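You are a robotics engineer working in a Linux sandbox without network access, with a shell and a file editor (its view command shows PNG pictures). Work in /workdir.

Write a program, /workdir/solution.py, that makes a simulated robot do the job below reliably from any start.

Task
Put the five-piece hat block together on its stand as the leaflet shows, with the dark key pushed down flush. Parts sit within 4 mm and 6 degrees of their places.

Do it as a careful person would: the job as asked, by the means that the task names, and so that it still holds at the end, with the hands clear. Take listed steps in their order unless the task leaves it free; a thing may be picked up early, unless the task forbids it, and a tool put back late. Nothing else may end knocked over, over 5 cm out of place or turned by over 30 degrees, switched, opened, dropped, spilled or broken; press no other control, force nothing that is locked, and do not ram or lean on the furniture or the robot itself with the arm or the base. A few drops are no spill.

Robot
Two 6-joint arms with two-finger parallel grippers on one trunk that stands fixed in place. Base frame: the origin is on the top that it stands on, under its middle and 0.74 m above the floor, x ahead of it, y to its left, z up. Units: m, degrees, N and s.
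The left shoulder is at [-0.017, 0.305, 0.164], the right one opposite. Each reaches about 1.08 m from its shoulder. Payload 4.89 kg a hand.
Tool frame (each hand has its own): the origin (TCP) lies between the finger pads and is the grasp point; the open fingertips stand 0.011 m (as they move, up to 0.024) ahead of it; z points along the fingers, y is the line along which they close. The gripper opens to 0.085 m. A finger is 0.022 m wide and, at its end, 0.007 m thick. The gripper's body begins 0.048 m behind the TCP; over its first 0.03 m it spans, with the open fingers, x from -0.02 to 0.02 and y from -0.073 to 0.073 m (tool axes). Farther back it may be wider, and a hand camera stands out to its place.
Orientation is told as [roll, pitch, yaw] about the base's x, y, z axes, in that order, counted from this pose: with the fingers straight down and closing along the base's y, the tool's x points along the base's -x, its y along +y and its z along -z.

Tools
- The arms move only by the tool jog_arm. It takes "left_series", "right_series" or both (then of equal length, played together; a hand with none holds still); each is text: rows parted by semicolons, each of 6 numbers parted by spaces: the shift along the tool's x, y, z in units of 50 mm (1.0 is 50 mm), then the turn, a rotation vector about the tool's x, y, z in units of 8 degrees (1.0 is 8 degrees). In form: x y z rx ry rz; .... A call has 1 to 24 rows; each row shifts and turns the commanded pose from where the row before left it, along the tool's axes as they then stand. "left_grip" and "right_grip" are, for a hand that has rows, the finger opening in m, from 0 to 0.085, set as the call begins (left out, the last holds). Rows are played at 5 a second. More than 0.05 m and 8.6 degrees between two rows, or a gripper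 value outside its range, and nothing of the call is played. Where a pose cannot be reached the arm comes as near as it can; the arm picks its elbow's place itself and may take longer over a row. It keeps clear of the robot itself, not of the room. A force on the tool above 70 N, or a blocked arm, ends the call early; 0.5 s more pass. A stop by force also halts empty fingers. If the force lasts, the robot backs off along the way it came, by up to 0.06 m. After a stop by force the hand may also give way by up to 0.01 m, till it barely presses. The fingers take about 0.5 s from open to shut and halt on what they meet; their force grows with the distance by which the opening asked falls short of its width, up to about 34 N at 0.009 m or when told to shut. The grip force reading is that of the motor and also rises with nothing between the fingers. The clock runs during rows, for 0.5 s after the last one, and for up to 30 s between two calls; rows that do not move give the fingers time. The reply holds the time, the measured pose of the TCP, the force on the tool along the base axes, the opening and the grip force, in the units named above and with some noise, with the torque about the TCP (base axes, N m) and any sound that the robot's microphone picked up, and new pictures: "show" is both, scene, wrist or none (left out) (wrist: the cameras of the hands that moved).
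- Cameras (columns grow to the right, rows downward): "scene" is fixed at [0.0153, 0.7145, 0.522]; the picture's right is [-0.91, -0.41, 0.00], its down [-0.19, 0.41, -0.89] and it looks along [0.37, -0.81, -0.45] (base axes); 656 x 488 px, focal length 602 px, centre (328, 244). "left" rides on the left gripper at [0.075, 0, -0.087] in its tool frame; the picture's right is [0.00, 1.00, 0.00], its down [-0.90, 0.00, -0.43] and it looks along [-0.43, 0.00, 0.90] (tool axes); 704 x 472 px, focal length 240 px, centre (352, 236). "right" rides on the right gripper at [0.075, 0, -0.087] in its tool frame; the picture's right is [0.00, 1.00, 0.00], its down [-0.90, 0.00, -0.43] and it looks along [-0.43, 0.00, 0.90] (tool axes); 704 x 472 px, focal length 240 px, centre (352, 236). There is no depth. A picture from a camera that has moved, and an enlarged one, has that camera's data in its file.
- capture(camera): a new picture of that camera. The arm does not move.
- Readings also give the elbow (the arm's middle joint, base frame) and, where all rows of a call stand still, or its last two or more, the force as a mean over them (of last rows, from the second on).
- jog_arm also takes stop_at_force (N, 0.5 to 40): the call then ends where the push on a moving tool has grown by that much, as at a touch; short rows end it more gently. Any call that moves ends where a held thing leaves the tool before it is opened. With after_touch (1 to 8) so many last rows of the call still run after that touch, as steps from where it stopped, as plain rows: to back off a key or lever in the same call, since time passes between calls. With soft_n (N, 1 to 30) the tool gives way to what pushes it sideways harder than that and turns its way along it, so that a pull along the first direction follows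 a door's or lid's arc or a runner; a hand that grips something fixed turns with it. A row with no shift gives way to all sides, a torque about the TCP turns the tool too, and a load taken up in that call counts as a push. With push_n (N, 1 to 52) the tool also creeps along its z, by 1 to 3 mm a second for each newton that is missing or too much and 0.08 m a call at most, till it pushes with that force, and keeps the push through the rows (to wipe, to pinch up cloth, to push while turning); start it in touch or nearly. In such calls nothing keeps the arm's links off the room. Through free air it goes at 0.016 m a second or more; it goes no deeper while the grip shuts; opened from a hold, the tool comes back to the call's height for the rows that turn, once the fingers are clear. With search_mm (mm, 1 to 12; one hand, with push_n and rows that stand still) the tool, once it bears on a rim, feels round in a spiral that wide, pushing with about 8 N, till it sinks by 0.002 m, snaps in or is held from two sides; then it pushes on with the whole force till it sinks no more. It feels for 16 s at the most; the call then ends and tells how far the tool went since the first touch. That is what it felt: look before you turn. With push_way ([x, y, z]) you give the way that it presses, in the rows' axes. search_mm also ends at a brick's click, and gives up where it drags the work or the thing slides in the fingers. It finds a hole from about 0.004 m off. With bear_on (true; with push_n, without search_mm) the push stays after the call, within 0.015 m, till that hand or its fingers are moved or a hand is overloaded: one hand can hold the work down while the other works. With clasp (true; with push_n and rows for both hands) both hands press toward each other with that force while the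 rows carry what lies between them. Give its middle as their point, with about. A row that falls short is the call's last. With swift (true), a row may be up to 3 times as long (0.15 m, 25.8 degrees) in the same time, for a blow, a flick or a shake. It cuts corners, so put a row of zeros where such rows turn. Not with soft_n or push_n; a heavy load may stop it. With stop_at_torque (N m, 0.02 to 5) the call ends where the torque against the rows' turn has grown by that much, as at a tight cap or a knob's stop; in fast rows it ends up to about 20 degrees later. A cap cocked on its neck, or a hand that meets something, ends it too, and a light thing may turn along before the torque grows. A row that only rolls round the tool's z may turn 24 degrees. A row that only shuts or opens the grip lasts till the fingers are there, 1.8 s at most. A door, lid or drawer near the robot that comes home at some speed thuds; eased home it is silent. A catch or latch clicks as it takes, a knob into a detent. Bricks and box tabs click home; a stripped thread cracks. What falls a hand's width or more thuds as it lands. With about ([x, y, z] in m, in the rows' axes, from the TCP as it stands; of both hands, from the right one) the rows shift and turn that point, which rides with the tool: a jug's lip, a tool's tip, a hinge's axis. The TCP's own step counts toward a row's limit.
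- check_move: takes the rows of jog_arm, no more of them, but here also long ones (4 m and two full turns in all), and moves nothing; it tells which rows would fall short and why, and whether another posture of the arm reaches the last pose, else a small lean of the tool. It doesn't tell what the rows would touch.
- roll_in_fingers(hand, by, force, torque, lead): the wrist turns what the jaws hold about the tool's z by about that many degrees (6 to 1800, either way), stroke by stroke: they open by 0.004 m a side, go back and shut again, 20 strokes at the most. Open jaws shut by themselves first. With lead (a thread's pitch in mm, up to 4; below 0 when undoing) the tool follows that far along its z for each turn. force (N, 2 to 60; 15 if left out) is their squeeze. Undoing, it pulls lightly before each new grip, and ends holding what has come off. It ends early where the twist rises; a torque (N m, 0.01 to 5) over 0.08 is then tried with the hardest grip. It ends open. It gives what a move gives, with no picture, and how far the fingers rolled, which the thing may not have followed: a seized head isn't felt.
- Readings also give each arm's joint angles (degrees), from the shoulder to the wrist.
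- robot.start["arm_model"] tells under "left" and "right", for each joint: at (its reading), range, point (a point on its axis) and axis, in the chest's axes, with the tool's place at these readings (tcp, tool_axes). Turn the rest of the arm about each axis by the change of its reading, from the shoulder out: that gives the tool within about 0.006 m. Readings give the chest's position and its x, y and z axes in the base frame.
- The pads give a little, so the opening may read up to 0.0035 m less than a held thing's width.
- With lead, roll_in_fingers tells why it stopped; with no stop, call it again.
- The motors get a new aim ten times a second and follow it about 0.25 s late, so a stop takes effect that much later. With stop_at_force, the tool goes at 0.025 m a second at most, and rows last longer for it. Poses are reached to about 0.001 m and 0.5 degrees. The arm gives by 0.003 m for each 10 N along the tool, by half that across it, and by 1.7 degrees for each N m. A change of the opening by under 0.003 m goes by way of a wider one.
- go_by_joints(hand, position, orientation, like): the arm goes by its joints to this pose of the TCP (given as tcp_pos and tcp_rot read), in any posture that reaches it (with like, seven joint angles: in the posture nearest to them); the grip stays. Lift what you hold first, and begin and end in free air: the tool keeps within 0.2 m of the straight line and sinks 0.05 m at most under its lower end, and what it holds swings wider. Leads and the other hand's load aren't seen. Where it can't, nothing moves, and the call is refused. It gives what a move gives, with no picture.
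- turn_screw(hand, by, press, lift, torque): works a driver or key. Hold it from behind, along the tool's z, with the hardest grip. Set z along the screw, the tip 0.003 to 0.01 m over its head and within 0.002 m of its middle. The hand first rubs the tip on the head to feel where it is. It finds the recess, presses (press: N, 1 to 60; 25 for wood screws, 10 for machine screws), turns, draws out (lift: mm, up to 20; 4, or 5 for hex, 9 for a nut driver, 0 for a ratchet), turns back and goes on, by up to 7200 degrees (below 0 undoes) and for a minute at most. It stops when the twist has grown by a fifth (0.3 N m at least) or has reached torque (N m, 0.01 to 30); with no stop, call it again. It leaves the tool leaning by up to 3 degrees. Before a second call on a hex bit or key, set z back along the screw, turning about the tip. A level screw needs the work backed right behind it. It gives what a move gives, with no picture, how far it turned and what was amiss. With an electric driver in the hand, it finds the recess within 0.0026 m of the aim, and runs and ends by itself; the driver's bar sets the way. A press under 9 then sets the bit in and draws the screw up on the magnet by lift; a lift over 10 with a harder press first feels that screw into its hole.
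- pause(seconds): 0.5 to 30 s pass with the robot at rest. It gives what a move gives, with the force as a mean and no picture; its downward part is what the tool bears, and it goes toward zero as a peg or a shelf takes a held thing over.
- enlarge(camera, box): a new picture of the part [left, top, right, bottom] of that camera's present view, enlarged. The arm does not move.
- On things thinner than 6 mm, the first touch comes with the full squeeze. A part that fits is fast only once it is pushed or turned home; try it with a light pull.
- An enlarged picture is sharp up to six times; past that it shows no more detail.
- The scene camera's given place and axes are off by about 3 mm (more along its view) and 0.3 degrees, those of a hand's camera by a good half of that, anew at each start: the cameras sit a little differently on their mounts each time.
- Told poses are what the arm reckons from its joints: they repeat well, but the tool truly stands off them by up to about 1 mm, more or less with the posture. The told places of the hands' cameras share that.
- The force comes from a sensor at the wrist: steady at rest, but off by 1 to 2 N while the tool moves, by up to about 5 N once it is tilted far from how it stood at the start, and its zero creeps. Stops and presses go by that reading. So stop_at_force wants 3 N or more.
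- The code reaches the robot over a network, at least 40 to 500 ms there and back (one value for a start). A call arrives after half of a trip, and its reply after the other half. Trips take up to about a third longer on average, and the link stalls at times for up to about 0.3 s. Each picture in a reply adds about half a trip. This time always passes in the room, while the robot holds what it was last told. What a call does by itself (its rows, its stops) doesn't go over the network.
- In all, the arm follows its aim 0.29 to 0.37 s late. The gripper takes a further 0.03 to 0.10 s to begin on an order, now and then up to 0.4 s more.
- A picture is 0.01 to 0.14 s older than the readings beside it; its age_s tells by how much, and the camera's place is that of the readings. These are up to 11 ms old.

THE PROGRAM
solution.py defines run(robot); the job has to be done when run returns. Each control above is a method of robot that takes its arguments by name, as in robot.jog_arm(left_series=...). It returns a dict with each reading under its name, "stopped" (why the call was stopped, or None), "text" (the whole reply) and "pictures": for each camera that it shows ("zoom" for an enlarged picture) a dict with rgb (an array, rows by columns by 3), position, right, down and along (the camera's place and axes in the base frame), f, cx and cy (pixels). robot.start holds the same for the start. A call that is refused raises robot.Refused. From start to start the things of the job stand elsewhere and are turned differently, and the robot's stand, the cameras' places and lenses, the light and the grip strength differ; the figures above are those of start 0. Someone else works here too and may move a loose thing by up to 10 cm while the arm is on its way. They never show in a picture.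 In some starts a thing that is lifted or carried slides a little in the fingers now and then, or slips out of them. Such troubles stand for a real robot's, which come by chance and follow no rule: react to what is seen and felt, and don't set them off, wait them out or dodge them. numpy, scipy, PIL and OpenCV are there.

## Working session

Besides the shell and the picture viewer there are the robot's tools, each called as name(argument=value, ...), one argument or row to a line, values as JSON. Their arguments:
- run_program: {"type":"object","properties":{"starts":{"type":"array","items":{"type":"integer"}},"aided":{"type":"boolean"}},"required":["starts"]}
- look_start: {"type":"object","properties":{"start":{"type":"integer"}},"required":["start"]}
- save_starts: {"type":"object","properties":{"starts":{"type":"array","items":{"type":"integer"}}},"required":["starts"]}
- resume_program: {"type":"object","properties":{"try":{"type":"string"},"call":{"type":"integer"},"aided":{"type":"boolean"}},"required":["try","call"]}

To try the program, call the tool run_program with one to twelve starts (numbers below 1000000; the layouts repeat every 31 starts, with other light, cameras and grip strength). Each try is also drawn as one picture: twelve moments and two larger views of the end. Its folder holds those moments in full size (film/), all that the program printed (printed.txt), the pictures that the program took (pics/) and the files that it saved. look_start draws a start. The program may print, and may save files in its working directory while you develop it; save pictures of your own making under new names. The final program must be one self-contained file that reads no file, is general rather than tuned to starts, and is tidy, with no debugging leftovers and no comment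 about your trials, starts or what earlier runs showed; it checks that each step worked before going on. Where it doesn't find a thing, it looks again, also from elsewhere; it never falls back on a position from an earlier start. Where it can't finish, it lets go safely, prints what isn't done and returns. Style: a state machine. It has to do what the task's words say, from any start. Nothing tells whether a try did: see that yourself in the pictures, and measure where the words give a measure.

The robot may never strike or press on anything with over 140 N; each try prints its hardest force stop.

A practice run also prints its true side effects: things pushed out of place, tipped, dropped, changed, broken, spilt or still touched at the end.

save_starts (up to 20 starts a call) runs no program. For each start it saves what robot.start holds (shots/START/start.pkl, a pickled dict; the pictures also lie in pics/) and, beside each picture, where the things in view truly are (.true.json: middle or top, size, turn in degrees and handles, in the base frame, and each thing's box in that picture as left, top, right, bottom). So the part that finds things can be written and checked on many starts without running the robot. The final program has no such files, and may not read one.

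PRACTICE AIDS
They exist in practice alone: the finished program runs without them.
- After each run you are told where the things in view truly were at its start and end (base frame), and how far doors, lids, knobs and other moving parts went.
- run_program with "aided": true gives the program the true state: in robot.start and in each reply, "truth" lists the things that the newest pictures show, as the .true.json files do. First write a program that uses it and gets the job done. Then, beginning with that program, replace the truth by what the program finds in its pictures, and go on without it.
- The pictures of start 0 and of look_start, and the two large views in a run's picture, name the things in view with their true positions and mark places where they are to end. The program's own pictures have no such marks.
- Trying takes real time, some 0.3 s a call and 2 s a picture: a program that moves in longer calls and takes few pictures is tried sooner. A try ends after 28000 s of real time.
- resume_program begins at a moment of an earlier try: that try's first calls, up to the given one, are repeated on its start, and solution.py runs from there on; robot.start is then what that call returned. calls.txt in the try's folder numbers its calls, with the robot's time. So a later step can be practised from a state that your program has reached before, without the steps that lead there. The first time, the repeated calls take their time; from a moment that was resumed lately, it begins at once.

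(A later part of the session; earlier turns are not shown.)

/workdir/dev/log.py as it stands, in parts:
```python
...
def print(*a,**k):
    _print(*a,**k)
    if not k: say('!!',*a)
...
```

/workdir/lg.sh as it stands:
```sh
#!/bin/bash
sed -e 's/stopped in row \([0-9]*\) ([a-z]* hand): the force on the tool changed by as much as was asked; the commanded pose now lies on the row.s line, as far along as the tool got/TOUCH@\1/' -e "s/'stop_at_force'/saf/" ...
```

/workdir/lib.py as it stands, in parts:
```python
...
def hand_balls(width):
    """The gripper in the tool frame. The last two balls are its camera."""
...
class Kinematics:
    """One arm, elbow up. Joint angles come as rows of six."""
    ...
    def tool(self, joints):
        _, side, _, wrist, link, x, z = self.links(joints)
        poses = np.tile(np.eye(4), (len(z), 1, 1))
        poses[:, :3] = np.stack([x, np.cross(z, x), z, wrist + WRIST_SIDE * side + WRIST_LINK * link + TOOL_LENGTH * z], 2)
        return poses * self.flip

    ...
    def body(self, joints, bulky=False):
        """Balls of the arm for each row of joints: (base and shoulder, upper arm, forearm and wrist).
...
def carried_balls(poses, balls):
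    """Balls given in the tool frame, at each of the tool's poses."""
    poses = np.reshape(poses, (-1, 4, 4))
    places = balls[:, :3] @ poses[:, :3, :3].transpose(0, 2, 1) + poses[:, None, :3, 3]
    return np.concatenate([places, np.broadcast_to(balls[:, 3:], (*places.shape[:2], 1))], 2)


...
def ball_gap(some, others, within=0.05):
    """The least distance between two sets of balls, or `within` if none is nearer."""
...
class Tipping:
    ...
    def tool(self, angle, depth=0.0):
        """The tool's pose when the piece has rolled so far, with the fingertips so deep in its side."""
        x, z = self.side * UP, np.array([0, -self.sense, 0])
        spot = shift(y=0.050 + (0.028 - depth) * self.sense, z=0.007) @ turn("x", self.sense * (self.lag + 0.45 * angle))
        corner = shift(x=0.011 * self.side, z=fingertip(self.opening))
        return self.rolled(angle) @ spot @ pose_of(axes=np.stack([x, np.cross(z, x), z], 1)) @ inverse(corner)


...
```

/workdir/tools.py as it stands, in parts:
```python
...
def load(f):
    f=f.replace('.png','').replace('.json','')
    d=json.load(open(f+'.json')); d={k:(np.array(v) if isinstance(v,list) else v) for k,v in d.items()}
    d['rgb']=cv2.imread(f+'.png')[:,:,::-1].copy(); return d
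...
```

```bash
cd /workdir && python3 - <<'EOF'
import pickle,glob,numpy as np
from lib import *
K=Kinematics('right'); R=[]
for f in sorted(glob.glob('runs/02*/calls.pkl')):
    if 'start89' in f: continue
    C=pickle.load(open(f,'rb'))
    J=np.unique(np.array([np.delete(r[h+'_joint angles'],2) for n,k,r in C if isinstance(r,dict) for h in ('left','right') if h+'_joint angles' in r]).round(),axis=0)
    root,upper,outer=K.body(J); H=carried_balls(K.tool(J),hand_balls(.085))
    for j,o,h,u in zip(J,outer,H,upper): R.append((1000*ball_gap(h[-2:],o[:14],.2),1000*ball_gap(h[-2:],u,.2),*j))
R=np.array(R); np.set_printoptions(suppress=True,linewidth=150); print(len(R)); print(R[np.argsort(R[:,0])[:12]].round()); print(R[np.argsort(R[:,1])[:6]].round())
EOF
./lg.sh 022_start84 | sed -n '/== prepare/,$p' | head -60 | cut -c1-200
```

```text
5746
[[ 15. 153.  80. -31. 140.  83. 134. -22.]
 [ 16. 152.  80. -32. 140.  83. 134. -21.]
 [ 16. 103.  80. -15. 154. 113. 134. -21.]
 [ 16. 103.  80. -14. 154. 113. 134. -21.]
 [ 16. 200.  90. -21. 138. 117. 130. -35.]
 [ 16. 200.  90. -21. 138. 118. 130. -35.]
 [ 16. 185.  90.  -3. 149. 146. 130. -35.]
 [ 19. 200.  21.  -3. 121. 110. 128. -39.]
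 [ 19. 200.  21.  -3. 121. 109. 128. -38.]
 [ 19. 200.  21.   3. 127. 121. 128. -38.]
 [ 22. 200.  22.  -3. 121. 109. 127. -36.]
 [ 24. 159.  59. -46. 145.  99. 125. -48.]]
[[ 75.  45.  16. -43. 152. 109.  90. -30.]
 [ 76.  46.  15. -43. 152. 109.  90. -31.]
 [ 76.  46.  16. -43. 152. 109.  90. -31.]
 [ 75.  46.  30. -39. 152. 112.  90. -24.]
 [ 75.  46.  30. -40. 152. 112.  90. -24.]
 [ 76.  48.   7. -53. 156. 120.  71.  15.]]
== prepare real 382s cpu 62s
 fit#0 [16, 17, 18]
 peg q0.70/0.41 (221.2 172.6 8.9|90.9 -81.4 159.0) d [-1. 0.5 -1.8] [ 4.3 -10.8 1.6]
 stand q0.55/0.42 (289.9 69.7 0.1|0.0 0.0 -3.2) d [-2.5 1.3 0. ] [0. 0. 0.]
 confirm#1 [] sta0.59/9.2 col0.58/3.4 col0.59/6.9 key0.48/3.3 peg0.58/5.8
 plan left peg 1 ('spot', '(228.7 193.0 31.7|-180.0 19.9 -110.1)', '(577.3 400.6 0.0|0.0 0.0 82.6)', 'cost 11.1', 0.025) 0.9s
== approach real 423s cpu 64s
 play left 3 {} grip 0.025 -> None tcp [239.2 154.6 100.8] miss [0. 0. 0.] F [ 0.1 -0.9 -0.4] w 0.0252
 fit#2 [20]
 peg q0.66/0.11 (221.1 170.9 9.1|170.8 -90.0 79.2) d [-0.1 -1.7 0.3] [ 0.1 -0. 0.1]
 at call 85
== take real 437s cpu 64s
 play left 12 {saf: 6} -> None tcp [228.7 190.7 32.4] miss [ 0.1 -0.6 0.4] F [ 0.1 -0.3 0.8] w 0.0252
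 play left 1 {} grip 0.020 -> None tcp [228.7 191.8 32.5] miss [0.1 0. 0. ] F [-0.2 0. 0.3] w 0.0202
 play left 3 {} grip 0.000 -> None tcp [228.6 191.7 32.6] miss [-0.1 -0.1 0.1] F [ 0.1 -0.2 0.7] w 0.0155
== carry real 449s cpu 64s
 at call 96
== put real 469s cpu 64s
 fit#3 [21]
 peg q0.62/0.08 (577.6 400.5 51.3|-0.9 -0.0 82.9) d [-0. 0.6 1.6] [-0.1 -0.8 -0. ]
== carry real 472s cpu 65s
!! Setback: there is no place for the peg
 at call 98
== recover real 472s cpu 65s
== carry real 476s cpu 65s
 at call 104
== put real 497s cpu 65s
 fit#4 [22]
 peg q0.59/0.08 (238.5 216.4 60.2|-157.3 -89.8 -132.7) d [-0. 0.2 1.1] [-0.1 0.1 -0.1]
 play left 6 {saf: 6} -> None tcp [229.8 192.5 47.6] miss [ 0.6 -0.4 0.7] F [-0.5 -0.3 0.3] w 0.0155
 fit#5 [23]
 peg q0.59/0.08 (238.3 215.5 25.8|-48.5 -89.6 117.9) d [-0.1 0. 0.3] [-0. 0. -0.]
 play left 1 {saf: 8} -> None tcp [228.5 192.2 46.2] miss [-0.8 -0.7 -0.5] F [0.1 0.1 0. ] w 0.0155
 play left 2 {saf: 8} -> None tcp [229.3 193.5 40.9] miss [-0. 0.6 0.2] F [ 0.4 -0.4 -0.3] w 0.0155
 play left 10 {saf: 6, 'soft_n': 4} -> TOUCH@5 tcp [229.7 192.7 36.9] miss [ 0.5 -0.8 14.3] F [ 0.3 0.3 -0.4] w 0.0155
== release real 518s cpu 66s
 play left 3 {} grip 0.028 -> None tcp [229.7 192.7 36.7] miss [ 0. 0. -0.2] F [-0.1 0. 0.7] w 0.0281
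== review real 522s cpu 66s
 confirm#6 [] lea0.83/3.5 sta0.63/37.3 lon0.71/2.8 lon0.77/14.0 pie0.75/11.4 col0.66/17.7 col0.54/23.2 sho0.73/8.2 sho0.76/4.2 key0.65/21.2 peg0.39/9.9
== find real 550s cpu 68s
 at call 131
== choose real 550s cpu 68s
 plan left peg 12 None 0.5s
 plan right peg 12 None 0.5s
 plan left peg 12 None 0.5s
 plan right peg 12 None 0.5s
 plan left peg 12 None 0.5s
 plan right peg 12 None 0.5s
 plan left peg 12 None 0.5s
 plan right peg 12 None 0.5s
 plan left peg 30 None 1.5s
 plan right peg 30 None 1.6s
 plan left peg 30 None 1.6s
 plan right peg 30 None 3.2s
 plan left peg 12 ('seat', '(565.7 389.7 26.7|-180.0 -40.0 -104.6)', '(289.9 69.7 6.1|-0.0 -0.0 -153.2)', 'cost 8.8', 0.041999999999999996) 0.5s
 plan left peg 30 ('spot', '(231.8 198.9 30.5|-180.0 -0.1 69.9)', '(552.9 340.7 8.0|-104.6 -90.0 0.0)', 'cost 3.5', 0.03) 1.7s
== prepare real 567s cpu 82s
 fit#7 [28, 29, 30]
 peg q0.70/0.40 (241.4 215.4 8.3|-86.3 -83.0 154.7) d [ 2.8 -0.3 -0.6] [-3. -6.3 -1.5]
 stand q0.66/0.35 (289.8 68.7 0.1|0.0 0.0 -2.8) d [-0.1 -0.9 0. ] [0. 0. 0.4]
```

```bash
cd /workdir && ./lg.sh 022_start82 | sed -n '/== prepare/,$p' | head -62 | cut -c1-200; echo ......; ./lg.sh 022_start82 | sed -n '/plan .* key/,$p' | grep -v "^ plan.*None" | cut -c1-200 | head -120
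```

```text
== prepare real 407s cpu 59s
 fit#0 [16, 17, 18]
 peg q0.68/0.42 (355.4 220.2 8.0|15.3 -62.7 59.4) d [ 1.9 1.9 -0.9] [ 1.3 6.8 -3.3]
 confirm#1 [] sta0.57/9.3 lon0.41/3.1 pie0.37/2.5 col0.81/3.7 col0.60/4.2 sho0.60/5.8 peg0.47/5.9
 plan left peg 12 ('seat', '(346.5 183.3 38.5|180.0 -23.7 76.5)', '(358.3 60.9 6.0|0.0 -0.0 60.8)', 'cost 4.7', 0.025) 0.4s
== approach real 450s cpu 60s
 play left 3 {} grip 0.025 -> None tcp [385.7 227.1 115. ] miss [0. 0. 0.] F [-1. -0.2 0.6] w 0.0251
 fit#2 [20]
 peg q0.67/0.14 (354.0 217.5 7.0|-0.0 -63.6 76.5) d [-1.4 -2.7 -1. ] [-0.1 0. 0. ]
 at call 83
== take real 463s cpu 60s
 play left 12 {saf: 6} -> TOUCH@12 tcp [345.3 179.3 44.6] miss [ 0.2 -1.3 7.1] F [-0.3 0.5 -0.2] w 0.0251
!! Setback: the fingers met something on the way to the peg
 at call 84
== recover real 467s cpu 61s
 play left 3 {} grip 0.037 -> None tcp [344.5 178.4 45.3] miss [-0.7 -0.4 0.4] F [-1.2 2.2 0.7] w 0.0369
 play left 3 {} grip 0.085 -> None tcp [338. 150.8 109.3] miss [ 0. -0.2 0.2] F [ 0.1 -0.1 -0.6] w 0.085
== review real 475s cpu 61s
 confirm#3 ['peg'] lea0.77/5.2 sta0.54/37.5 lon0.72/14.5 lon0.64/22.4 pie0.67/15.1 col0.55/19.4 col0.42/20.8 sho0.69/24.1 sho0.61/20.0 key0.58/30.8 peg0.17/14.1
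!! The peg is not where it was.
== find real 518s cpu 62s
 search peg 4 (327.6 175.2 9.7|87.1 82.6 140.7) [342. 194. 10.] m0.25 0.7s
 search peg 3 (330.5 176.2 9.9|88.2 76.4 143.7) [344. 196. 10.] m0.44 0.5s
 at call 130
== choose real 588s cpu 68s
 plan left peg 12 None 0.6s
 plan right peg 12 None 0.5s
 plan left peg 12 None 0.7s
 plan right peg 12 None 0.5s
 plan left peg 12 None 0.7s
 plan right peg 12 None 0.5s
 plan left peg 12 None 0.6s
 plan right peg 12 None 0.4s
 plan left peg 12 ('seat', '(530.0 328.9 51.4|180.0 0.0 84.5)', '(358.3 60.9 6.0|0.0 0.0 0.8)', 'cost 0.7', 0.041999999999999996) 0.3s
 plan left peg 30 ('spot', '(348.2 201.8 30.2|180.0 19.6 55.5)', '(530.0 328.9 0.0|0.0 0.0 54.5)', 'cost 10.3', 0.025) 2.3s
== prepare real 597s cpu 75s
 fit#4 [32, 33, 34]
 peg q0.60/0.40 (328.0 174.9 6.8|-92.9 -81.6 -32.0) d [-2.4 -1.4 -3.4] [ 4.1 7.4 -0.4]
 stand q0.65/0.47 (357.1 60.4 0.0|0.0 0.0 0.5) d [-1.1 -0.6 0. ] [-0. 0. -0.3]
 plan left peg 1 ('spot', '(348.8 204.7 27.6|180.0 30.4 55.1)', '(530.0 328.9 0.0|0.0 0.0 54.5)', 'cost 10.3', 0.025) 0.5s
== approach real 639s cpu 76s
 play left 3 {} grip 0.025 -> None tcp [372.2 173.3 99.5] miss [0. 0. 0.] F [-1.3 -0.7 -0.2] w 0.0251
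 fit#5 [35]
 peg q0.57/0.12 (325.1 173.6 6.9|179.7 -89.6 55.6) d [-2.9 -1.2 0.2] [ 0.1 -0. 0.2]
 at call 152
== take real 650s cpu 76s
 play left 12 {saf: 6} -> None tcp [346.2 203.7 28.2] miss [0.4 0.3 0.4] F [-1.4 -0.2 0. ] w 0.0251
 play left 1 {} grip 0.020 -> None tcp [345.6 203.2 28. ] miss [0. 0. 0.] F [-1.1 -0.5 -1. ] w 0.0201
 play left 3 {} grip 0.000 -> None tcp [345.5 203.1 28. ] miss [-0.1 -0.1 0. ] F [-1.8 -0.7 -0.3] w 0.0156
== carry real 665s cpu 76s
 at call 162
== put real 681s cpu 76s
 fit#6 [36]
 peg q0.62/0.08 (530.0 329.5 49.1|-0.5 0.6 54.6) d [ 0.4 0.3 -0.9] [-0.9 -0. 0. ]
 play left 6 {saf: 6} -> None tcp [542.2 345.4 53. ] miss [ 0.1 -0.3 0.2] F [-2.9 -0.7 -0.6] w 0.0156
 fit#7 [37]
 peg q0.61/0.08 (530.4 328.7 16.2|-0.3 0.1 54.5) d [ 0.2 0.2 -0.1] [-0.1 -0. 0. ]
 play left 1 {saf: 8} -> None tcp [542.2 345.3 52.9] miss [ 0.3 -0.2 -0.1] F [-2.4 -0.2 -0.7] w 0.0156
 play left 2 {saf: 8} -> None tcp [542.2 345. 46.9] miss [ 0.3 -0.5 -0.1] F [-2.6 -0.8 -0.5] w 0.0156
 play left 10 {saf: 6, 'soft_n': 4} -> TOUCH@10 tcp [541.8 345.7 32.5] miss [-0.2 -0.3 3.5] F [-2.5 -1.8 2.2] w 0.0156
== release real 706s cpu 77s
 play left 3 {} grip 0.028 -> None tcp [541.8 345.7 32.5] miss [0. 0. 0.] F [-2.2 -1.4 0.2] w 0.0281
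......
 plan right key 1 ('seat', '(331.0 -220.6 99.7|-179.8 -0.1 156.9)', '(356.8 60.8 30.0|0.0 0.0 1.2)', 'cost 1.1', 0.085) 0.1s
== prepare real 1397s cpu 99s
 fit#52 [95, 96]
 key q0.77/0.99 (332.5 -221.9 7.0|-0.3 -0.2 67.0) d [ 1.3 -1.3 1.7] [ 0.2 -0.5 0. ]
 fit#53 [95, 96]
 key q0.74/0.99 (331.6 -222.0 8.0|-0.0 -0.0 66.9) d [-0.8 -0.1 -0. ] [ 0. -0. -0.]
 confirm#54 [] sta0.64/5.4 pie0.73/7.7 col0.67/5.1 key0.72/7.3
 plan right key 1 ('seat', '(331.6 -222.0 102.4|180.0 0.0 156.9)', '(356.8 60.8 30.0|0.0 0.0 1.2)', 'cost 0.9', 0.085) 0.1s
== approach real 1414s cpu 100s
 play right 3 {} grip 0.085 -> None tcp [ 407.7 -192.3 103.4] miss [0. 0. 0.] F [-0.9 1. 0.8] w 0.0847
 fit#55 [98]
 key q0.67/0.47 (331.7 -221.8 7.9|-0.4 -0.0 66.9) d [-0.2 0.3 -0.1] [-0.1 -0.4 -0.1]
 at call 532
== take real 1422s cpu 100s
 play right 12 {saf: 6} -> None tcp [ 331.8 -221.7 102.4] miss [ 0.6 -0.1 0.1] F [0.4 0.7 1.4] w 0.0847
 play right 1 {} grip 0.067 -> None tcp [ 331.4 -221.6 102.2] miss [-0.1 0. 0. ] F [-0.6 0.6 0.3] w 0.0669
 play right 3 {} grip 0.000 -> None tcp [ 331.5 -221.5 102.3] miss [0.1 0.1 0.1] F [-1. 0.6 0.4] w 0.0627
== carry real 1433s cpu 100s
 play right 8 {} -> stopped in row 8 (right hand): the held thing left the tool; the commanded pose is now the measured one tcp [ 332. -222.4 264.5] miss [0.3 0.1 0.1] F [-0.2 1.3 -0.1] w 0.0
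 call 540 joints [ 13. -25.5 121.6 96.7 90.6 36.1]
!! Setback: the right arm was stopped on its way: stopped in row 8 (right hand): the held thing left the tool; the commanded pose is now the measured one
 at call 540
== recover real 1436s cpu 100s
!! The key is not where it was.
 play right 3 {} grip 0.012 -> None tcp [ 332. -222.4 264.4] miss [ 0. 0. -0.1] F [-0.3 1.4 0.3] w 0.0122
 play right 3 {} grip 0.085 -> None tcp [ 331.2 -221.8 334. ] miss [0.1 0. 0. ] F [-0.1 0.5 0.4] w 0.0847
== review real 1442s cpu 100s
 confirm#56 [] lea0.92/4.8 sta0.55/24.5 lon0.50/14.1 lon0.58/16.2 pie0.71/15.0 col0.67/17.9 col0.53/19.4 sho0.49/13.2 sho0.58/13.0
== find real 1467s cpu 102s
 search key 4 (332.6 -214.5 6.0|0.1 0.1 76.3) [ 333. -214. 61.] m0.52 1.2s
 at call 572
== choose real 1497s cpu 104s
 plan right key 1 ('seat', '(332.8 -214.3 100.4|-179.9 -0.1 166.3)', '(356.8 60.8 30.0|0.0 0.0 1.2)', 'cost 1.0', 0.085) 0.1s
== prepare real 1498s cpu 104s
 fit#57 [107, 108]
 key q0.77/1.17 (333.8 -213.7 6.8|0.2 0.1 76.4) d [1.3 0.7 0.8] [0.1 0.1 0.1]
 fit#58 [107, 108]
 key q0.77/1.18 (334.6 -213.6 8.0|0.0 0.0 76.4) d [ 0.8 0.1 -0. ] [-0. 0. 0.]
 plan right key 1 ('seat', '(334.6 -213.6 102.4|180.0 0.0 -13.6)', '(356.8 60.8 30.0|0.0 0.0 1.2)', 'cost 1.1', 0.085) 0.1s
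== approach real 1516s cpu 105s
 play right 3 {} grip 0.085 -> None tcp [ 262.3 -169.4 147.8] miss [0. 0. 0.] F [-0.3 0.6 -0.2] w 0.0847
 fit#59 [109]
 key q0.81/0.47 (333.8 -213.5 7.6|0.2 0.1 76.3) d [-0.6 0.2 -0.4] [-0. 0.2 -0. ]
 at call 588
== take real 1523s cpu 105s
 play right 12 {saf: 6} -> None tcp [ 335.2 -212.8 102.2] miss [1.1 0.6 0.2] F [-0.1 1.6 1.2] w 0.0847
 play right 1 {} grip 0.067 -> None tcp [ 333.8 -212.8 101.9] miss [0.1 0. 0. ] F [-0.2 0.8 1.1] w 0.0669
 play right 3 {} grip 0.000 -> None tcp [ 333.6 -213. 102. ] miss [-0.2 -0.2 0.1] F [-0.9 0.4 0.6] w 0.0627
 play right 4 {} -> stopped in row 4 (right hand): the held thing left the tool; the commanded pose is now the measured one tcp [ 334.7 -213.7 147. ] miss [ 0.1 -0.1 -0.4] F [-0.5 1.5 0.8] w 0.0
 call 595 joints [ 14.2 -17.9 135. 116.8 90.3 -152.3]
!! Setback: the key did not come up
 at call 595
== recover real 1533s cpu 105s
!! The key is not where it was.
 play right 3 {} grip 0.012 -> None tcp [ 334.7 -213.7 147. ] miss [0. 0. 0.] F [-0.4 1.8 0.4] w 0.0122
 play right 3 {} grip 0.085 -> None tcp [ 334.8 -213.7 216.8] miss [ 0. 0. -0.2] F [0. 1.4 0.1] w 0.085
== review real 1538s cpu 105s
 confirm#60 [] lea0.86/3.8 sta0.56/22.6 lon0.52/13.7 lon0.56/16.1 pie0.65/13.2 col0.69/17.5 col0.55/24.6 sho0.53/13.4 sho0.59/12.3
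== find real 1566s cpu 107s
 search key 4 (334.1 -214.6 6.3|-0.0 -0.1 76.4) [ 334. -215. 61.] m0.51 1.3s
 at call 628
== choose real 1591s cpu 109s
 plan right key 1 ('seat', '(334.0 -214.8 100.7|179.9 0.0 166.4)', '(356.8 60.8 30.0|0.0 0.0 1.2)', 'cost 1.0', 0.085) 0.1s
== prepare real 1591s cpu 109s
 fit#61 [118, 119]
 key q0.80/0.98 (334.9 -215.1 6.9|-0.1 0.2 76.5) d [ 0.8 -0.2 0.6] [-0.3 -0. 0.2]
 fit#62 [118, 119]
 key q0.79/1.02 (334.6 -214.7 8.0|-0.0 -0.0 76.5) d [-0.3 0.4 -0. ] [-0. -0. -0.]
 plan right key 1 ('seat', '(334.6 -214.7 102.4|180.0 0.0 166.5)', '(356.8 60.8 30.0|0.0 0.0 1.2)', 'cost 0.8', 0.085) 0.1s
== approach real 1607s cpu 110s
 play right 3 {} grip 0.085 -> None tcp [ 439.7 -168.3 101.7] miss [0. 0. 0.] F [-0.5 2.3 0.5] w 0.085
 fit#63 [120]
 key q0.69/0.47 (334.7 -215.0 8.0|-0.4 -0.0 76.3) d [-0.2 -0.2 -0. ] [-0. -0.4 -0.1]
 at call 644
== take real 1616s cpu 110s
 play right 12 {saf: 6} -> None tcp [ 334.1 -214.5 102.2] miss [-0.1 0.4 -0.1] F [-1. 0.9 0.9] w 0.085
 play right 1 {} grip 0.067 -> None tcp [ 334.2 -215.6 102.7] miss [-0.4 -0.4 0. ] F [-1.3 1.2 0.6] w 0.0673
 play right 3 {} grip 0.000 -> None tcp [ 334.2 -215.5 102.9] miss [0. 0.1 0.2] F [-0.6 1.2 1.1] w 0.0627
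 play right 4 {} -> stopped in row 4 (right hand): the held thing left the tool; the commanded pose is now the measured one tcp [ 334.6 -215.1 147.4] miss [-0. -0.4 0. ] F [-0.6 1. -0.3] w 0.0
 call 651 joints [ 13.7 -18.6 135.6 117.3 89.9 27.1]
!! Setback: the key did not come up
 at call 651
== recover real 1627s cpu 110s
!! The key is not where it was.
 play right 3 {} grip 0.012 -> None tcp [ 334.6 -215. 147.4] miss [0. 0.1 0. ] F [-0.3 0.9 0.1] w 0.0122
 play right 3 {} grip 0.085 -> None tcp [ 334.4 -215.1 217.6] miss [0.2 0. 0. ] F [-0.4 1.4 0.5] w 0.0847
== review real 1633s cpu 110s
 confirm#64 [] lea0.90/4.0 sta0.58/24.2 lon0.56/12.6 lon0.62/16.8 pie0.75/16.6 col0.72/18.7 col0.51/23.3 sho0.57/13.1 sho0.60/14.4
== find real 1657s cpu 112s
 search key 4 (332.2 -218.1 5.6|0.2 -0.1 76.3) [ 332. -218. 61.] m0.51 1.4s
 at call 680
== choose real 1691s cpu 114s
 plan right key 1 ('seat', '(332.5 -218.3 100.0|179.9 -0.2 166.3)', '(356.8 60.8 30.0|0.0 0.0 1.2)', 'cost 1.0', 0.085) 0.1s
== prepare real 1691s cpu 114s
 fit#65 [129, 130]
 key q0.72/0.99 (334.0 -218.1 6.3|-0.3 -0.3 76.3) d [ 1.3 -0.1 0.7] [ 0.1 -0.5 -0. ]
 fit#66 [129, 130]
 key q0.71/1.05 (333.4 -218.7 8.0|-0.0 -0.0 76.4) d [-0.6 -0.5 -0. ] [ 0. -0. 0.1]
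 plan right key 1 ('seat', '(333.4 -218.7 102.4|180.0 0.0 166.4)', '(356.8 60.8 30.0|0.0 0.0 1.2)', 'cost 0.9', 0.085) 0.1s
== approach real 1710s cpu 115s
 play right 3 {} grip 0.085 -> None tcp [ 272. -142.1 132.4] miss [ 0. 0. -0.1] F [0. 1.1 0.5] w 0.0847
 fit#67 [131]
 key q0.67/0.46 (333.4 -218.9 8.0|-0.4 -0.1 76.3) d [-0.3 -0.2 -0. ] [-0. -0.4 -0.1]
 at call 696
== take real 1719s cpu 115s
 play right 12 {saf: 6} -> None tcp [ 332.9 -219.7 103.1] miss [ 0.1 -0.9 0.8] F [-1. 1.2 0. ] w 0.0847
 play right 1 {} grip 0.067 -> None tcp [ 332.5 -218.5 102.5] miss [ 0. 0. -0.2] F [-0.8 1.3 0.7] w 0.0669
 play right 3 {} grip 0.000 -> None tcp [ 332.5 -218.4 102.6] miss [0. 0.1 0.1] F [-0.4 1.8 0.9] w 0.0631
== carry real 1730s cpu 115s
 at call 706
== put real 1742s cpu 116s
 fit#68 [132]
 key q0.65/0.43 (357.2 59.7 168.4|-0.9 -0.1 1.0) d [-0. -0.1 -1.2] [-0.8 -0. -0.2]
 stand q0.71/2.10 (358.1 60.5 -0.0|0.0 0.0 1.0) d [ 1.3 -0.3 0. ] [ 0. 0. -0.2]
 play right 4 {saf: 6} -> None tcp [358.1 60.1 243.8] miss [ 0.2 0.6 -0. ] F [-1.1 1.7 -1.1] w 0.0631
 fit#69 [133]
 key q0.68/0.43 (358.1 61.1 147.5|0.1 0.1 1.0) d [ 0. -0. -0.3] [ 0.1 -0.1 -0. ]
 stand q0.71/1.98 (358.0 60.3 -0.0|0.0 0.0 1.0) d [-0.1 -0.1 0. ] [ 0. 0. -0.]
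 play right 1 {saf: 8} -> None tcp [357.7 58.9 244.1] miss [-0.2 -0.5 -0.1] F [-0.4 2.1 -1.1] w 0.0631
 play right 2 {saf: 8} -> None tcp [357.4 59.3 238.5] miss [-0.5 -0.1 -0.7] F [-0.5 1.3 -0.7] w 0.0627
```

```bash
cd /workdir && wc -l src/*.py && cat src/a_head.py src/b_shapes.py src/c_arm.py
```

```text
    93 src/a_head.py
   221 src/b_shapes.py
   141 src/c_arm.py
    58 src/d_view.py
   255 src/e_find.py
   313 src/f_cell.py
   368 src/g_plan.py
   542 src/h_job.py
  1991 total
"""Assembles the five-piece hat block on its stand.

The leaflet's order is: brass peg, oval collar, two short pieces, two long pieces, dark key.
Things are found by fitting edge models to the hand cameras' pictures, every motion is checked
against a model of both arms and of the table, and the job itself is the state machine in Job.
Lengths are in metres and angles in degrees, unless a line says otherwise. Poses are 4x4 matrices.
"""
import itertools
from contextlib import contextmanager
from dataclasses import dataclass

import cv2
import numpy as np
from scipy.linalg import block_diag
from scipy.spatial import ConvexHull
from scipy.spatial.distance import cdist
from scipy.spatial.transform import Rotation

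MM = 0.001
UP = np.array([0.0, 0.0, 1.0])
HANDS = ("left", "right")


# ---------------------------------------------------------------------------------------------
# Poses
# ---------------------------------------------------------------------------------------------

def pose_of(place=(0, 0, 0), axes=None):
    pose = np.eye(4)
    pose[:3, 3] = place
    if axes is not None:
        pose[:3, :3] = axes
    return pose


def shift(x=0.0, y=0.0, z=0.0):
    return pose_of((x, y, z))


def turn(order, *angles):
    return pose_of(axes=Rotation.from_euler(order, np.squeeze(angles), degrees=True).as_matrix())


def inverse(pose):
    return pose_of(-pose[:3, :3].T @ pose[:3, 3], pose[:3, :3].T)


def apply(pose, points):
    return np.asarray(points) @ pose[:3, :3].T + pose[:3, 3]


def unit(vectors):
    return vectors / (np.linalg.norm(vectors, axis=-1, keepdims=True) + 1e-12)


def dot(a, b):
    return (a * b).sum(-1)


def nudged(pose, twist, pivot):
    """The pose shifted by twist[:3] and turned about the pivot by twist[3:] (radians)."""
    axes = cv2.Rodrigues(np.asarray(twist[3:], float))[0]
    return pose_of(pivot + twist[:3] - axes @ pivot, axes) @ pose


def twist_between(start, end, point=(0, 0, 0)):
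    """The shift of a point of the frame, and the frame's turn (radians), from start to end."""
    spin = Rotation.from_matrix(end[:3, :3] @ start[:3, :3].T).as_rotvec()
    return np.r_[apply(end, point) - apply(start, point), spin]


def gap(start, end, point=(0, 0, 0)):
    """Distance and angle between two poses."""
    twist = twist_between(start, end, point)
    return np.linalg.norm(twist[:3]), np.degrees(np.linalg.norm(twist[3:]))


def straight(start, end, steps):
    """Poses on the straight way from start (left out) to end."""
    twist = twist_between(start, end)
    return [nudged(start, twist * k / steps, start[:3, 3]) for k in range(1, steps + 1)]


def tilt_of(pose):
    return np.degrees(np.arccos(np.clip(pose[2, 2], -1, 1)))


def heading_of(pose):
    return np.degrees(np.arctan2(pose[1, 0], pose[0, 0]))


FINGERS_DOWN = turn("y", 180)


# ---------------------------------------------------------------------------------------------
# Shapes
# ---------------------------------------------------------------------------------------------

def sphere_directions(count):
    height = 1 - (2 * np.arange(count) + 1) / count
    angle = np.arange(count) * np.pi * (3 - 5 ** 0.5)
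    radius = np.sqrt(1 - height ** 2)
    return np.stack([radius * np.cos(angle), radius * np.sin(angle), height], 1)


class Solid:
    """A convex body, as the planes that bound it."""

    def __init__(self, corners_mm):
        corners = np.reshape(corners_mm, (-1, 3)) * MM
        hull = ConvexHull(corners)
        faces = unit(np.unique(np.round(hull.equations[:, :3], 3), axis=0))
        self.normals = np.vstack([faces, sphere_directions(60)]).astype(np.float32)
        self.offsets = (corners @ self.normals.T).max(0).astype(np.float32)
        self.faces = len(faces)
        self.centre = (corners.min(0) + corners.max(0)) / 2
        self.radius = np.linalg.norm(corners - self.centre, axis=1).max()

    def distance(self, points):
        return (points.astype(np.float32) @ self.normals.T - self.offsets).max(1)

    def hides(self, points, eye):
        """Which of the points have the body between them and the eye."""
        rays = unit(eye - points)
        offset = self.centre - points
        along = dot(offset, rays).clip(0)
        hidden = np.linalg.norm(offset - rays * along[:, None], axis=1) < self.radius
        if hidden.any():
            normals = self.normals[:self.faces].T
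            room = self.offsets[:self.faces] - 0.4 * MM - points[hidden] @ normals
            rate = rays[hidden] @ normals
            reach = room / np.where(np.abs(rate) < 1e-9, 1e-9, rate)
            enter = np.where(rate < -1e-9, reach, 0).max(1)
            hidden[hidden] = enter < np.where(rate >= -1e-9, reach, np.inf).min(1)
        return hidden


class Shape:
    """A body skinned over a stack of anticlockwise rings (mm), with points along its edges.

    rests: the turns that lay it on a side on which it can lie; twins: the turns that leave it
    looking the same.
    """

    def __init__(self, name, rings, solids, rests=(), twins=(), spacing=2.5, hides_itself=False):
        rings = np.array(rings, float) * MM
        self.name, self.spacing, self.hides_itself = name, spacing * MM, hides_itself
        self.solids = [Solid(corners) for corners in solids]
        self.rests, self.twins = [np.eye(4), *rests], [np.eye(4), *twins]
        corners = rings.reshape(-1, 3)
        self.corners = corners[ConvexHull(corners).vertices]
        self.centre = (corners.min(0) + corners.max(0)) / 2
        self.radius = np.linalg.norm(corners - self.centre, axis=1).max()
        self.height = corners[:, 2].max()

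        beside = np.roll(rings, -1, 1)
        faces = unit(np.cross(beside[1:] - rings[:-1], rings[1:] - beside[:-1]))
        lid = np.broadcast_to(UP, faces[:1].shape)
        below, above = (faces[-1:], faces[:1]) if np.allclose(rings[0], rings[-1]) else (-lid, lid)
        skin = np.concatenate([below, faces, above])
        start, end, first, second = (np.vstack([a.reshape(-1, 3), b.reshape(-1, 3)]) for a, b in (
            (rings, rings[:-1]), (beside, rings[1:]), (skin[1:], np.roll(faces, 1, 1)), (skin[:-1], faces)))
        length = np.linalg.norm(end - start, axis=1) * (dot(first, second) < 0.99999)
        total = np.cumsum(length)
        marks = np.arange(spacing * MM / 2, total[-1], spacing * MM)
        edge = np.searchsorted(total, marks)
        self.tangents = unit(end - start)[edge]
        self.points = end[edge] - self.tangents * (total[edge] - marks)[:, None]
        self.first, self.second = first[edge], second[edge]
        self.sharp = dot(self.first, self.second) < np.cos(np.radians(32))
        self.convex = dot(np.cross(self.first, self.second), self.tangents) > 0
        # Edges that run close together look like one, so each counts for less.
        close = (cdist(self.points, self.points) < 4.5 * MM) & (np.abs(self.tangents @ self.tangents.T) > 0.9) & self.sharp
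        self.showing = np.where(self.sharp, 1 / (close.sum(1) * spacing / 9).clip(1), self.convex * 1.0)
        grid = np.mgrid[tuple(slice(a, b, 0.008) for a, b in zip(corners.min(0), corners.max(0)))].reshape(3, -1).T
        depth = np.min([solid.distance(grid) for solid in self.solids], 0)
        surface = np.vstack([self.points, grid[(depth < 1e-4) & (depth > -0.008)]])
        self.skin = surface[np.unique(np.round(surface / 0.018), axis=0, return_index=True)[1]]

    def edges_seen_from(self, eye):
        """Indices of the edge points that show as outline or crease from the eye."""
        rays = eye - self.points
        first, second = dot(self.first, rays) > 0, dot(self.second, rays) > 0
        seen = np.flatnonzero((self.convex & (first != second)) | (self.sharp & first & second))
        for solid in self.solids if self.hides_itself else ():
            seen = seen[~solid.hides(self.points[seen], eye)]
        return seen


def oval(a, b, z, count=48):
    angle = np.arange(count) * 2 * np.pi / count
    return np.stack([a * np.cos(angle), b * np.sin(angle), np.full(count, z)], 1)


def oblong(a, b, z):
    return np.array([(a, -b, z), (a, b, z), (-a, b, z), (-a, -b, z)], float)


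# The crown is an oval of 94 by 80 mm half-axes that narrows upward: (height in mm, scale).
CROWN = ((0, 0.982), (1.6, 1), (28, 0.997), (50, 0.986), (70, 0.968), (85.8, 0.934), (96.8, 0.885),
         (103.9, 0.82), (108.3, 0.73), (110, 0.61))
HALF_TURN = turn("z", 180)


def make_short():
    rings = []
    for z, scale in CROWN:
        arc = [(94 * np.sqrt(scale ** 2 - (y / 80) ** 2), y, z) for y in np.linspace(-21.5, 21.5, 5)]
        rings.append([*arc, (32, 21.5, z), (32, -21.5, z)])
    return Shape("short piece", rings, [rings], rests=[turn("x", 90), turn("x", -90), turn("y", -90), turn("y", 87)])


def make_long():
    def ring(z, scale, count):
        angle = np.linspace(-1, 1, count) * np.arccos(22 / (80 * scale))
        return [(-94 * scale * np.sin(a), 80 * scale * np.cos(a), z) for a in angle]

    rings = [ring(z, scale, 21) + [(-7, 22, z), (-7, 28, z), (7, 28, z), (7, 22, z)] for z, scale in CROWN]
    solid = [ring(*CROWN[k], 9) for k in (0, 3, 5, 7, 9)]
    return Shape("long piece", rings, [solid], rests=[turn("x", 90), turn("x", -88)])


def make_key():
    def ring(z, inset, rib):
        a, b, c = 31.5 - inset, 21.5 - inset, 27 - inset
        half = [(a, -b), (a, b), (rib, b), (rib, c), (-rib, c), (-rib, b)]
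        return [(side * x, side * y, z) for side in (1, -1) for x, y in half]

    rings = np.array([ring(0, 3, 6), ring(8, 0, 6), ring(109.3, 0, 6), ring(110, 0.6, 5.4)])
    return Shape("key", rings, [rings[:, [0, 1, 6, 7]], rings[:, [3, 4, 9, 10]]], twins=[HALF_TURN], hides_itself=True,
                 rests=[turn("y", 90), turn("x", 90)])


def make_peg():
    rings = [oval(r, r, z, 20) for r, z in ((6.5, 0), (8, 1.5), (8, 46.5), (6.5, 48))]
    return Shape("peg", rings, [rings], rests=[turn("y", 90), turn("y", 62)], twins=[shift(z=0.048) @ turn("x", 180)], spacing=1.5)


def make_collar():
    rings = np.array([oval(95 + d, 81 + d, z) for d, z in ((0, 0), (12, 0), (12, 22), (10, 24), (2, 24), (0, 22), (0, 0))])
    solids = [rings[:, np.arange(k, k + 4) % 48] for k in range(0, 48, 3)]
    return Shape("collar", rings, solids, twins=[HALF_TURN], spacing=4)


def make_stand():
    steps = ((34, 0), (34, 18), (29, 24), (0, 24), (0, 28), (-2, 30))
    rings = np.array([oval(94 + d, 80 + d, z) for d, z in steps] + [oval(8.5, 8.5, 30), oval(8.5, 8.5, 29.9)])
    return Shape("stand", rings, [rings[:3, ::2], rings[3:6, ::2]], twins=[HALF_TURN], spacing=4, hides_itself=True)


def make_leaflet():
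    rings = [[(x + 3, -210, z), (x + 3, 210, z), (x, 210, z), (x, -210, z)] for x, z in ((-95, 2), (57, 264))]
    return Shape("leaflet", rings, [np.vstack([*rings, oblong(97, 210, 0)])], spacing=8)


def make_board(name, a, b, *fittings):
    rings = [oblong(a, b, 0), oblong(a, b, 8), oblong(a - 8, b - 8, 8), oblong(a - 8, b - 8, 7.7)]
    return Shape(name, rings, [rings[:2], *fittings], twins=[HALF_TURN], spacing=10)


SHORT, LONG, KEY, PEG = make_short(), make_long(), make_key(), make_peg()
COLLAR, STAND, LEAFLET = make_collar(), make_stand(), make_leaflet()
PIECE_BOARD = make_board("piece board", 145, 140)
COLLAR_BOARD = make_board("collar board", 135, 120, [oblong(15, 15, 8), oblong(15, 15, 20)])
BOARDS = (PIECE_BOARD, COLLAR_BOARD)
FLAT_ON_TABLE = (LEAFLET, STAND, *BOARDS)
PLATEAU, RIM, HOLE_FLOOR, BOARD = 0.030, 0.024, 0.006, 0.008


@dataclass(eq=False)
class Part:
    shape: Shape
    pose: np.ndarray = None
    seat: np.ndarray = None     # its pose on the stand, once it has been put there
    last_seen: "Part" = None    # as it was when it went missing

    @property
    def centre(self):
        return apply(self.pose, self.shape.centre)

    @property
    def lowest(self):
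        return apply(self.pose, self.shape.corners)[:, 2].min()

    def lose(self):
        self.last_seen, self.pose, self.seat = Part(self.shape, self.pose), None, None

    def like(self, other, distance, angle):
        """Whether another part of this shape stands in about the same way at about the same place."""
        if np.linalg.norm(self.centre - other.centre) > distance:
            return False
        if self.shape is PEG:
            return abs(self.pose[:3, 2] @ other.pose[:3, 2]) > np.cos(np.radians(angle))
        return min(gap(self.pose @ twin, other.pose)[1] for twin in self.shape.twins) < angle

    def distance(self, points, radii=0.0, within=0.05):
        """The least distance of some balls from the part, or `within` if none is nearer."""
        local, radii = apply(inverse(self.pose), points), np.broadcast_to(radii, len(points))
        near = np.linalg.norm(local - self.shape.centre, axis=1) - radii < self.shape.radius + within
        local, radii, least = local[near], radii[near], within
        for solid in self.shape.solids:
            near = np.linalg.norm(local - solid.centre, axis=1) - radii < solid.radius + least
            if near.any():
                least = min(least, (solid.distance(local[near]) - radii[near]).min())
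        return least

    def hides(self, points, eye):
        back = inverse(self.pose)
        local, eye = apply(back, points), apply(back, eye)
        hidden = np.zeros(len(points), bool)
        for solid in self.shape.solids:
            hidden |= solid.hides(local, eye)
        return hidden


# ---------------------------------------------------------------------------------------------
# The arms: kinematics, and their bodies as balls (rows of x, y, z, radius)
# ---------------------------------------------------------------------------------------------

UPPER_ARM, FOREARM, WRIST_SIDE, WRIST_LINK, TOOL_LENGTH = 0.425, 0.392, 0.134, 0.100, 0.2424
SHOULDER = np.array([0.06, -0.42, 0.164])       # of the right arm; the left is its mirror image
JOINT_LOW = np.array([-165, -90, 12, -60, 22, -174])
JOINT_HIGH = np.array([165, 107, 160, 265, 158, 174])
TRUNK_BALLS = 15                                # so many of an arm's first balls are its base and shoulder
WIDE_OPEN = 0.085
HAND_PICTURE = np.array([704, 472])
CAMERA = pose_of((0.075, 0, -0.087), np.array([(0, 1, 0), (-0.9026, 0, -0.4305), (-0.4305, 0, 0.9026)]).T)


def ball_row(start, end, radius, count):
    return np.c_[np.linspace(start, end, count), np.full(count, radius)]


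MAST = np.vstack([ball_row((0, 0, 0.02), (0, 0, 0.06), 0.047, 2),
                  ball_row((-0.1, -0.014, 0.102), (0.06, -0.014, 0.102), 0.017, 11),
                  ball_row((-0.1, 0.014, 0.102), (0.06, 0.014, 0.102), 0.017, 11),
                  ball_row((0, 0, 0.11), (-0.18, 0, 0.8), 0.022, 27), [(-0.14, 0, 0.93, 0.11)]])


def fingertip(width):
    """How far the fingertips stand ahead of the TCP at this opening."""
    return np.sqrt(0.057 ** 2 - (width / 2 - 0.006) ** 2) - 0.0326


def hand_balls(width):
    """The gripper in the tool frame. The last two balls are its camera."""
    y, z, rows = width / 2 / MM, fingertip(width) / MM, []
    rows.append(ball_row((-7, y + 3.5, z - 4), (7, y + 3.5, z - 4), 4, 3))
    for x in (-1, 1):
        rows.append(ball_row((4.5 * x, y + 6.8, z - 12), (4.5 * x, y + 6.8, z - 39), 6.8, 4))
        rows.append(ball_row((6 * x, y + 9, z - 47), (6 * x, y + 25, z - 51), 8.5, 2))
        rows.append(ball_row((5 * x, y + 27, z - 60), (5 * x, 57 + y / 5, -66 - 0.55 * y), 8.5, 4))
        rows.append(ball_row((11 * x, y + 2, z - 56), (11 * x, 13, -82), 8, 4))
        rows.append(np.array([(5 * x, 10, -62, 14), (0, 24, -82, 21), (16 * x, 16, -110, 17)]))
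    half = np.vstack(rows)
    rest = [(0, 0, -128, 40), (0, 0, -155, 42), (-41, 0, -94, 18), (-41, 0, -112, 18), (55, 0, -113, 10), (81, 0, -99, 25)]
    return np.vstack([half, half * (1, -1, 1, 1), rest]) * MM


class Kinematics:
    """One arm, elbow up. Joint angles come as rows of six."""

    def __init__(self, hand):
        self.mirror = np.array([1.0, -1.0 if hand == "left" else 1.0, 1.0])
        self.flip = np.outer(np.r_[self.mirror, 1], np.r_[self.mirror, 1])

    @staticmethod
    def links(joints):
        q = np.radians(np.atleast_2d(joints)).T[..., None]
        out = np.cos(q[0]) * (1, 0, 0) + np.sin(q[0]) * (0, 1, 0)
        side = np.cross(UP, out)
        elbow = SHOULDER + UPPER_ARM * (np.sin(q[1]) * out + np.cos(q[1]) * UP)
        wrist = elbow + FOREARM * (np.sin(q[1] + q[2]) * out + np.cos(q[1] + q[2]) * UP)
        dip = q[1] + q[2] - q[3]
        link = np.cos(dip) * out - np.sin(dip) * UP
        z = np.cos(q[4]) * side - np.sin(q[4]) * (np.sin(dip) * out + np.cos(dip) * UP)
        x = -np.cos(q[5]) * link - np.sin(q[5]) * np.cross(z, link)
        return out, side, elbow, wrist, link, x, z

    def tool(self, joints):
        _, side, _, wrist, link, x, z = self.links(joints)
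        poses = np.tile(np.eye(4), (len(z), 1, 1))
        poses[:, :3] = np.stack([x, np.cross(z, x), z, wrist + WRIST_SIDE * side + WRIST_LINK * link + TOOL_LENGTH * z], 2)
        return poses * self.flip

    def joints(self, poses):
        """Joint angles for tool poses; NaN where the arm cannot get there."""
        poses = np.reshape(poses, (-1, 4, 4)) * self.flip
        x, z = poses[:, :3, 0], poses[:, :3, 2]
        centre = poses[:, :3, 3] - TOOL_LENGTH * z - SHOULDER
        with np.errstate(invalid="ignore"):
            q0 = np.arctan2(centre[:, 1], centre[:, 0]) - np.arcsin(WRIST_SIDE / np.hypot(centre[:, 0], centre[:, 1]))
            out = np.stack([np.cos(q0), np.sin(q0), 0 * q0], 1)
            dip = np.arctan2(-dot(z, out), -z[:, 2])
            link = np.cos(dip)[:, None] * out - np.sin(dip)[:, None] * UP
            far, high = dot(centre - WRIST_LINK * link, out), centre[:, 2] - WRIST_LINK * link[:, 2]
            q2 = np.arccos((far ** 2 + high ** 2 - UPPER_ARM ** 2 - FOREARM ** 2) / (2 * UPPER_ARM * FOREARM))
            q1 = np.arctan2(far, high) - np.arctan2(FOREARM * np.sin(q2), UPPER_ARM + FOREARM * np.cos(q2))
            q4 = np.arccos(dot(z, np.cross(UP, out)))
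            q5 = np.arctan2(-dot(np.cross(z, link), x), -dot(link, x))
        return np.degrees(np.stack([q0, q1, q2, q1 + q2 - dip, q4, q5], 1))

    def allows(self, joints):
        """Which rows are within the joints' ranges, with the wrist ahead of where the first joint could flip."""
        out, _, _, wrist, link, _, _ = self.links(joints)
        ahead = dot(wrist + WRIST_LINK * link - SHOULDER, out)
        return ((joints > JOINT_LOW) & (joints < JOINT_HIGH)).all(-1) & (ahead > 0.07)

    def body(self, joints, bulky=False):
        """Balls of the arm for each row of joints: (base and shoulder, upper arm, forearm and wrist).

        bulky: as far out as the arm bumps into things, which is farther than it looks.
        """
        out, side, elbow, wrist, link, _, z = self.links(joints)
        shoulder = SHOULDER + 0 * side
        centre = wrist + WRIST_SIDE * side + WRIST_LINK * link
        more = 0.018 * bulky

        def row(start, end, radius, count):
            places = np.linspace(start, end, count, axis=1) * self.mirror
            return np.concatenate([places, np.full((*places.shape[:2], 1), radius)], 2)

        root = [row(shoulder - 0.15 * UP, shoulder - 0.15 * UP, 0.077, 1),
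                row(shoulder - 0.09 * UP, shoulder + 0.02 * UP, 0.063 + more, 4),
                row(shoulder + 0.04 * side, shoulder + 0.155 * side, 0.061 + more / 2, 7)]
        upper = [row(shoulder + 0.138 * side, elbow + 0.138 * side, 0.088 if bulky else 0.056, 12),
                 row(elbow, elbow + 0.16 * side, 0.062 + more, 4)]
        outer = [row(0.85 * elbow + 0.15 * wrist, wrist, 0.046 + more, 9),
                 row(wrist - 0.02 * side, wrist + WRIST_SIDE * side, 0.046 + more, 5),
                 row(centre - 0.13 * link, centre, 0.046 + more, 4),
                 row(centre - 0.03 * z, centre + 0.065 * z, 0.045 + more, 4)]
        return tuple(np.concatenate(rows, 1) for rows in (root, upper, outer))


def carried_balls(poses, balls):
    """Balls given in the tool frame, at each of the tool's poses."""
    poses = np.reshape(poses, (-1, 4, 4))
    places = balls[:, :3] @ poses[:, :3, :3].transpose(0, 2, 1) + poses[:, None, :3, 3]
    return np.concatenate([places, np.broadcast_to(balls[:, 3:], (*places.shape[:2], 1))], 2)


def lowest_of(balls):
    return (balls[..., 2] - balls[..., 3]).min()


def ball_gap(some, others, within=0.05):
    """The least distance between two sets of balls, or `within` if none is nearer."""
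    for _ in range(2):
        low, high = (others[:, :3] - others[:, 3:]).min(0) - within, (others[:, :3] + others[:, 3:]).max(0) + within
        near = some[((some[:, :3] + some[:, 3:] > low) & (some[:, :3] - some[:, 3:] < high)).all(1)]
        if not len(near):
            return within
        some, others = others, near
    return min(within, (cdist(some[:, :3], others[:, :3]) - some[:, 3:] - others[:, 3]).min())
```

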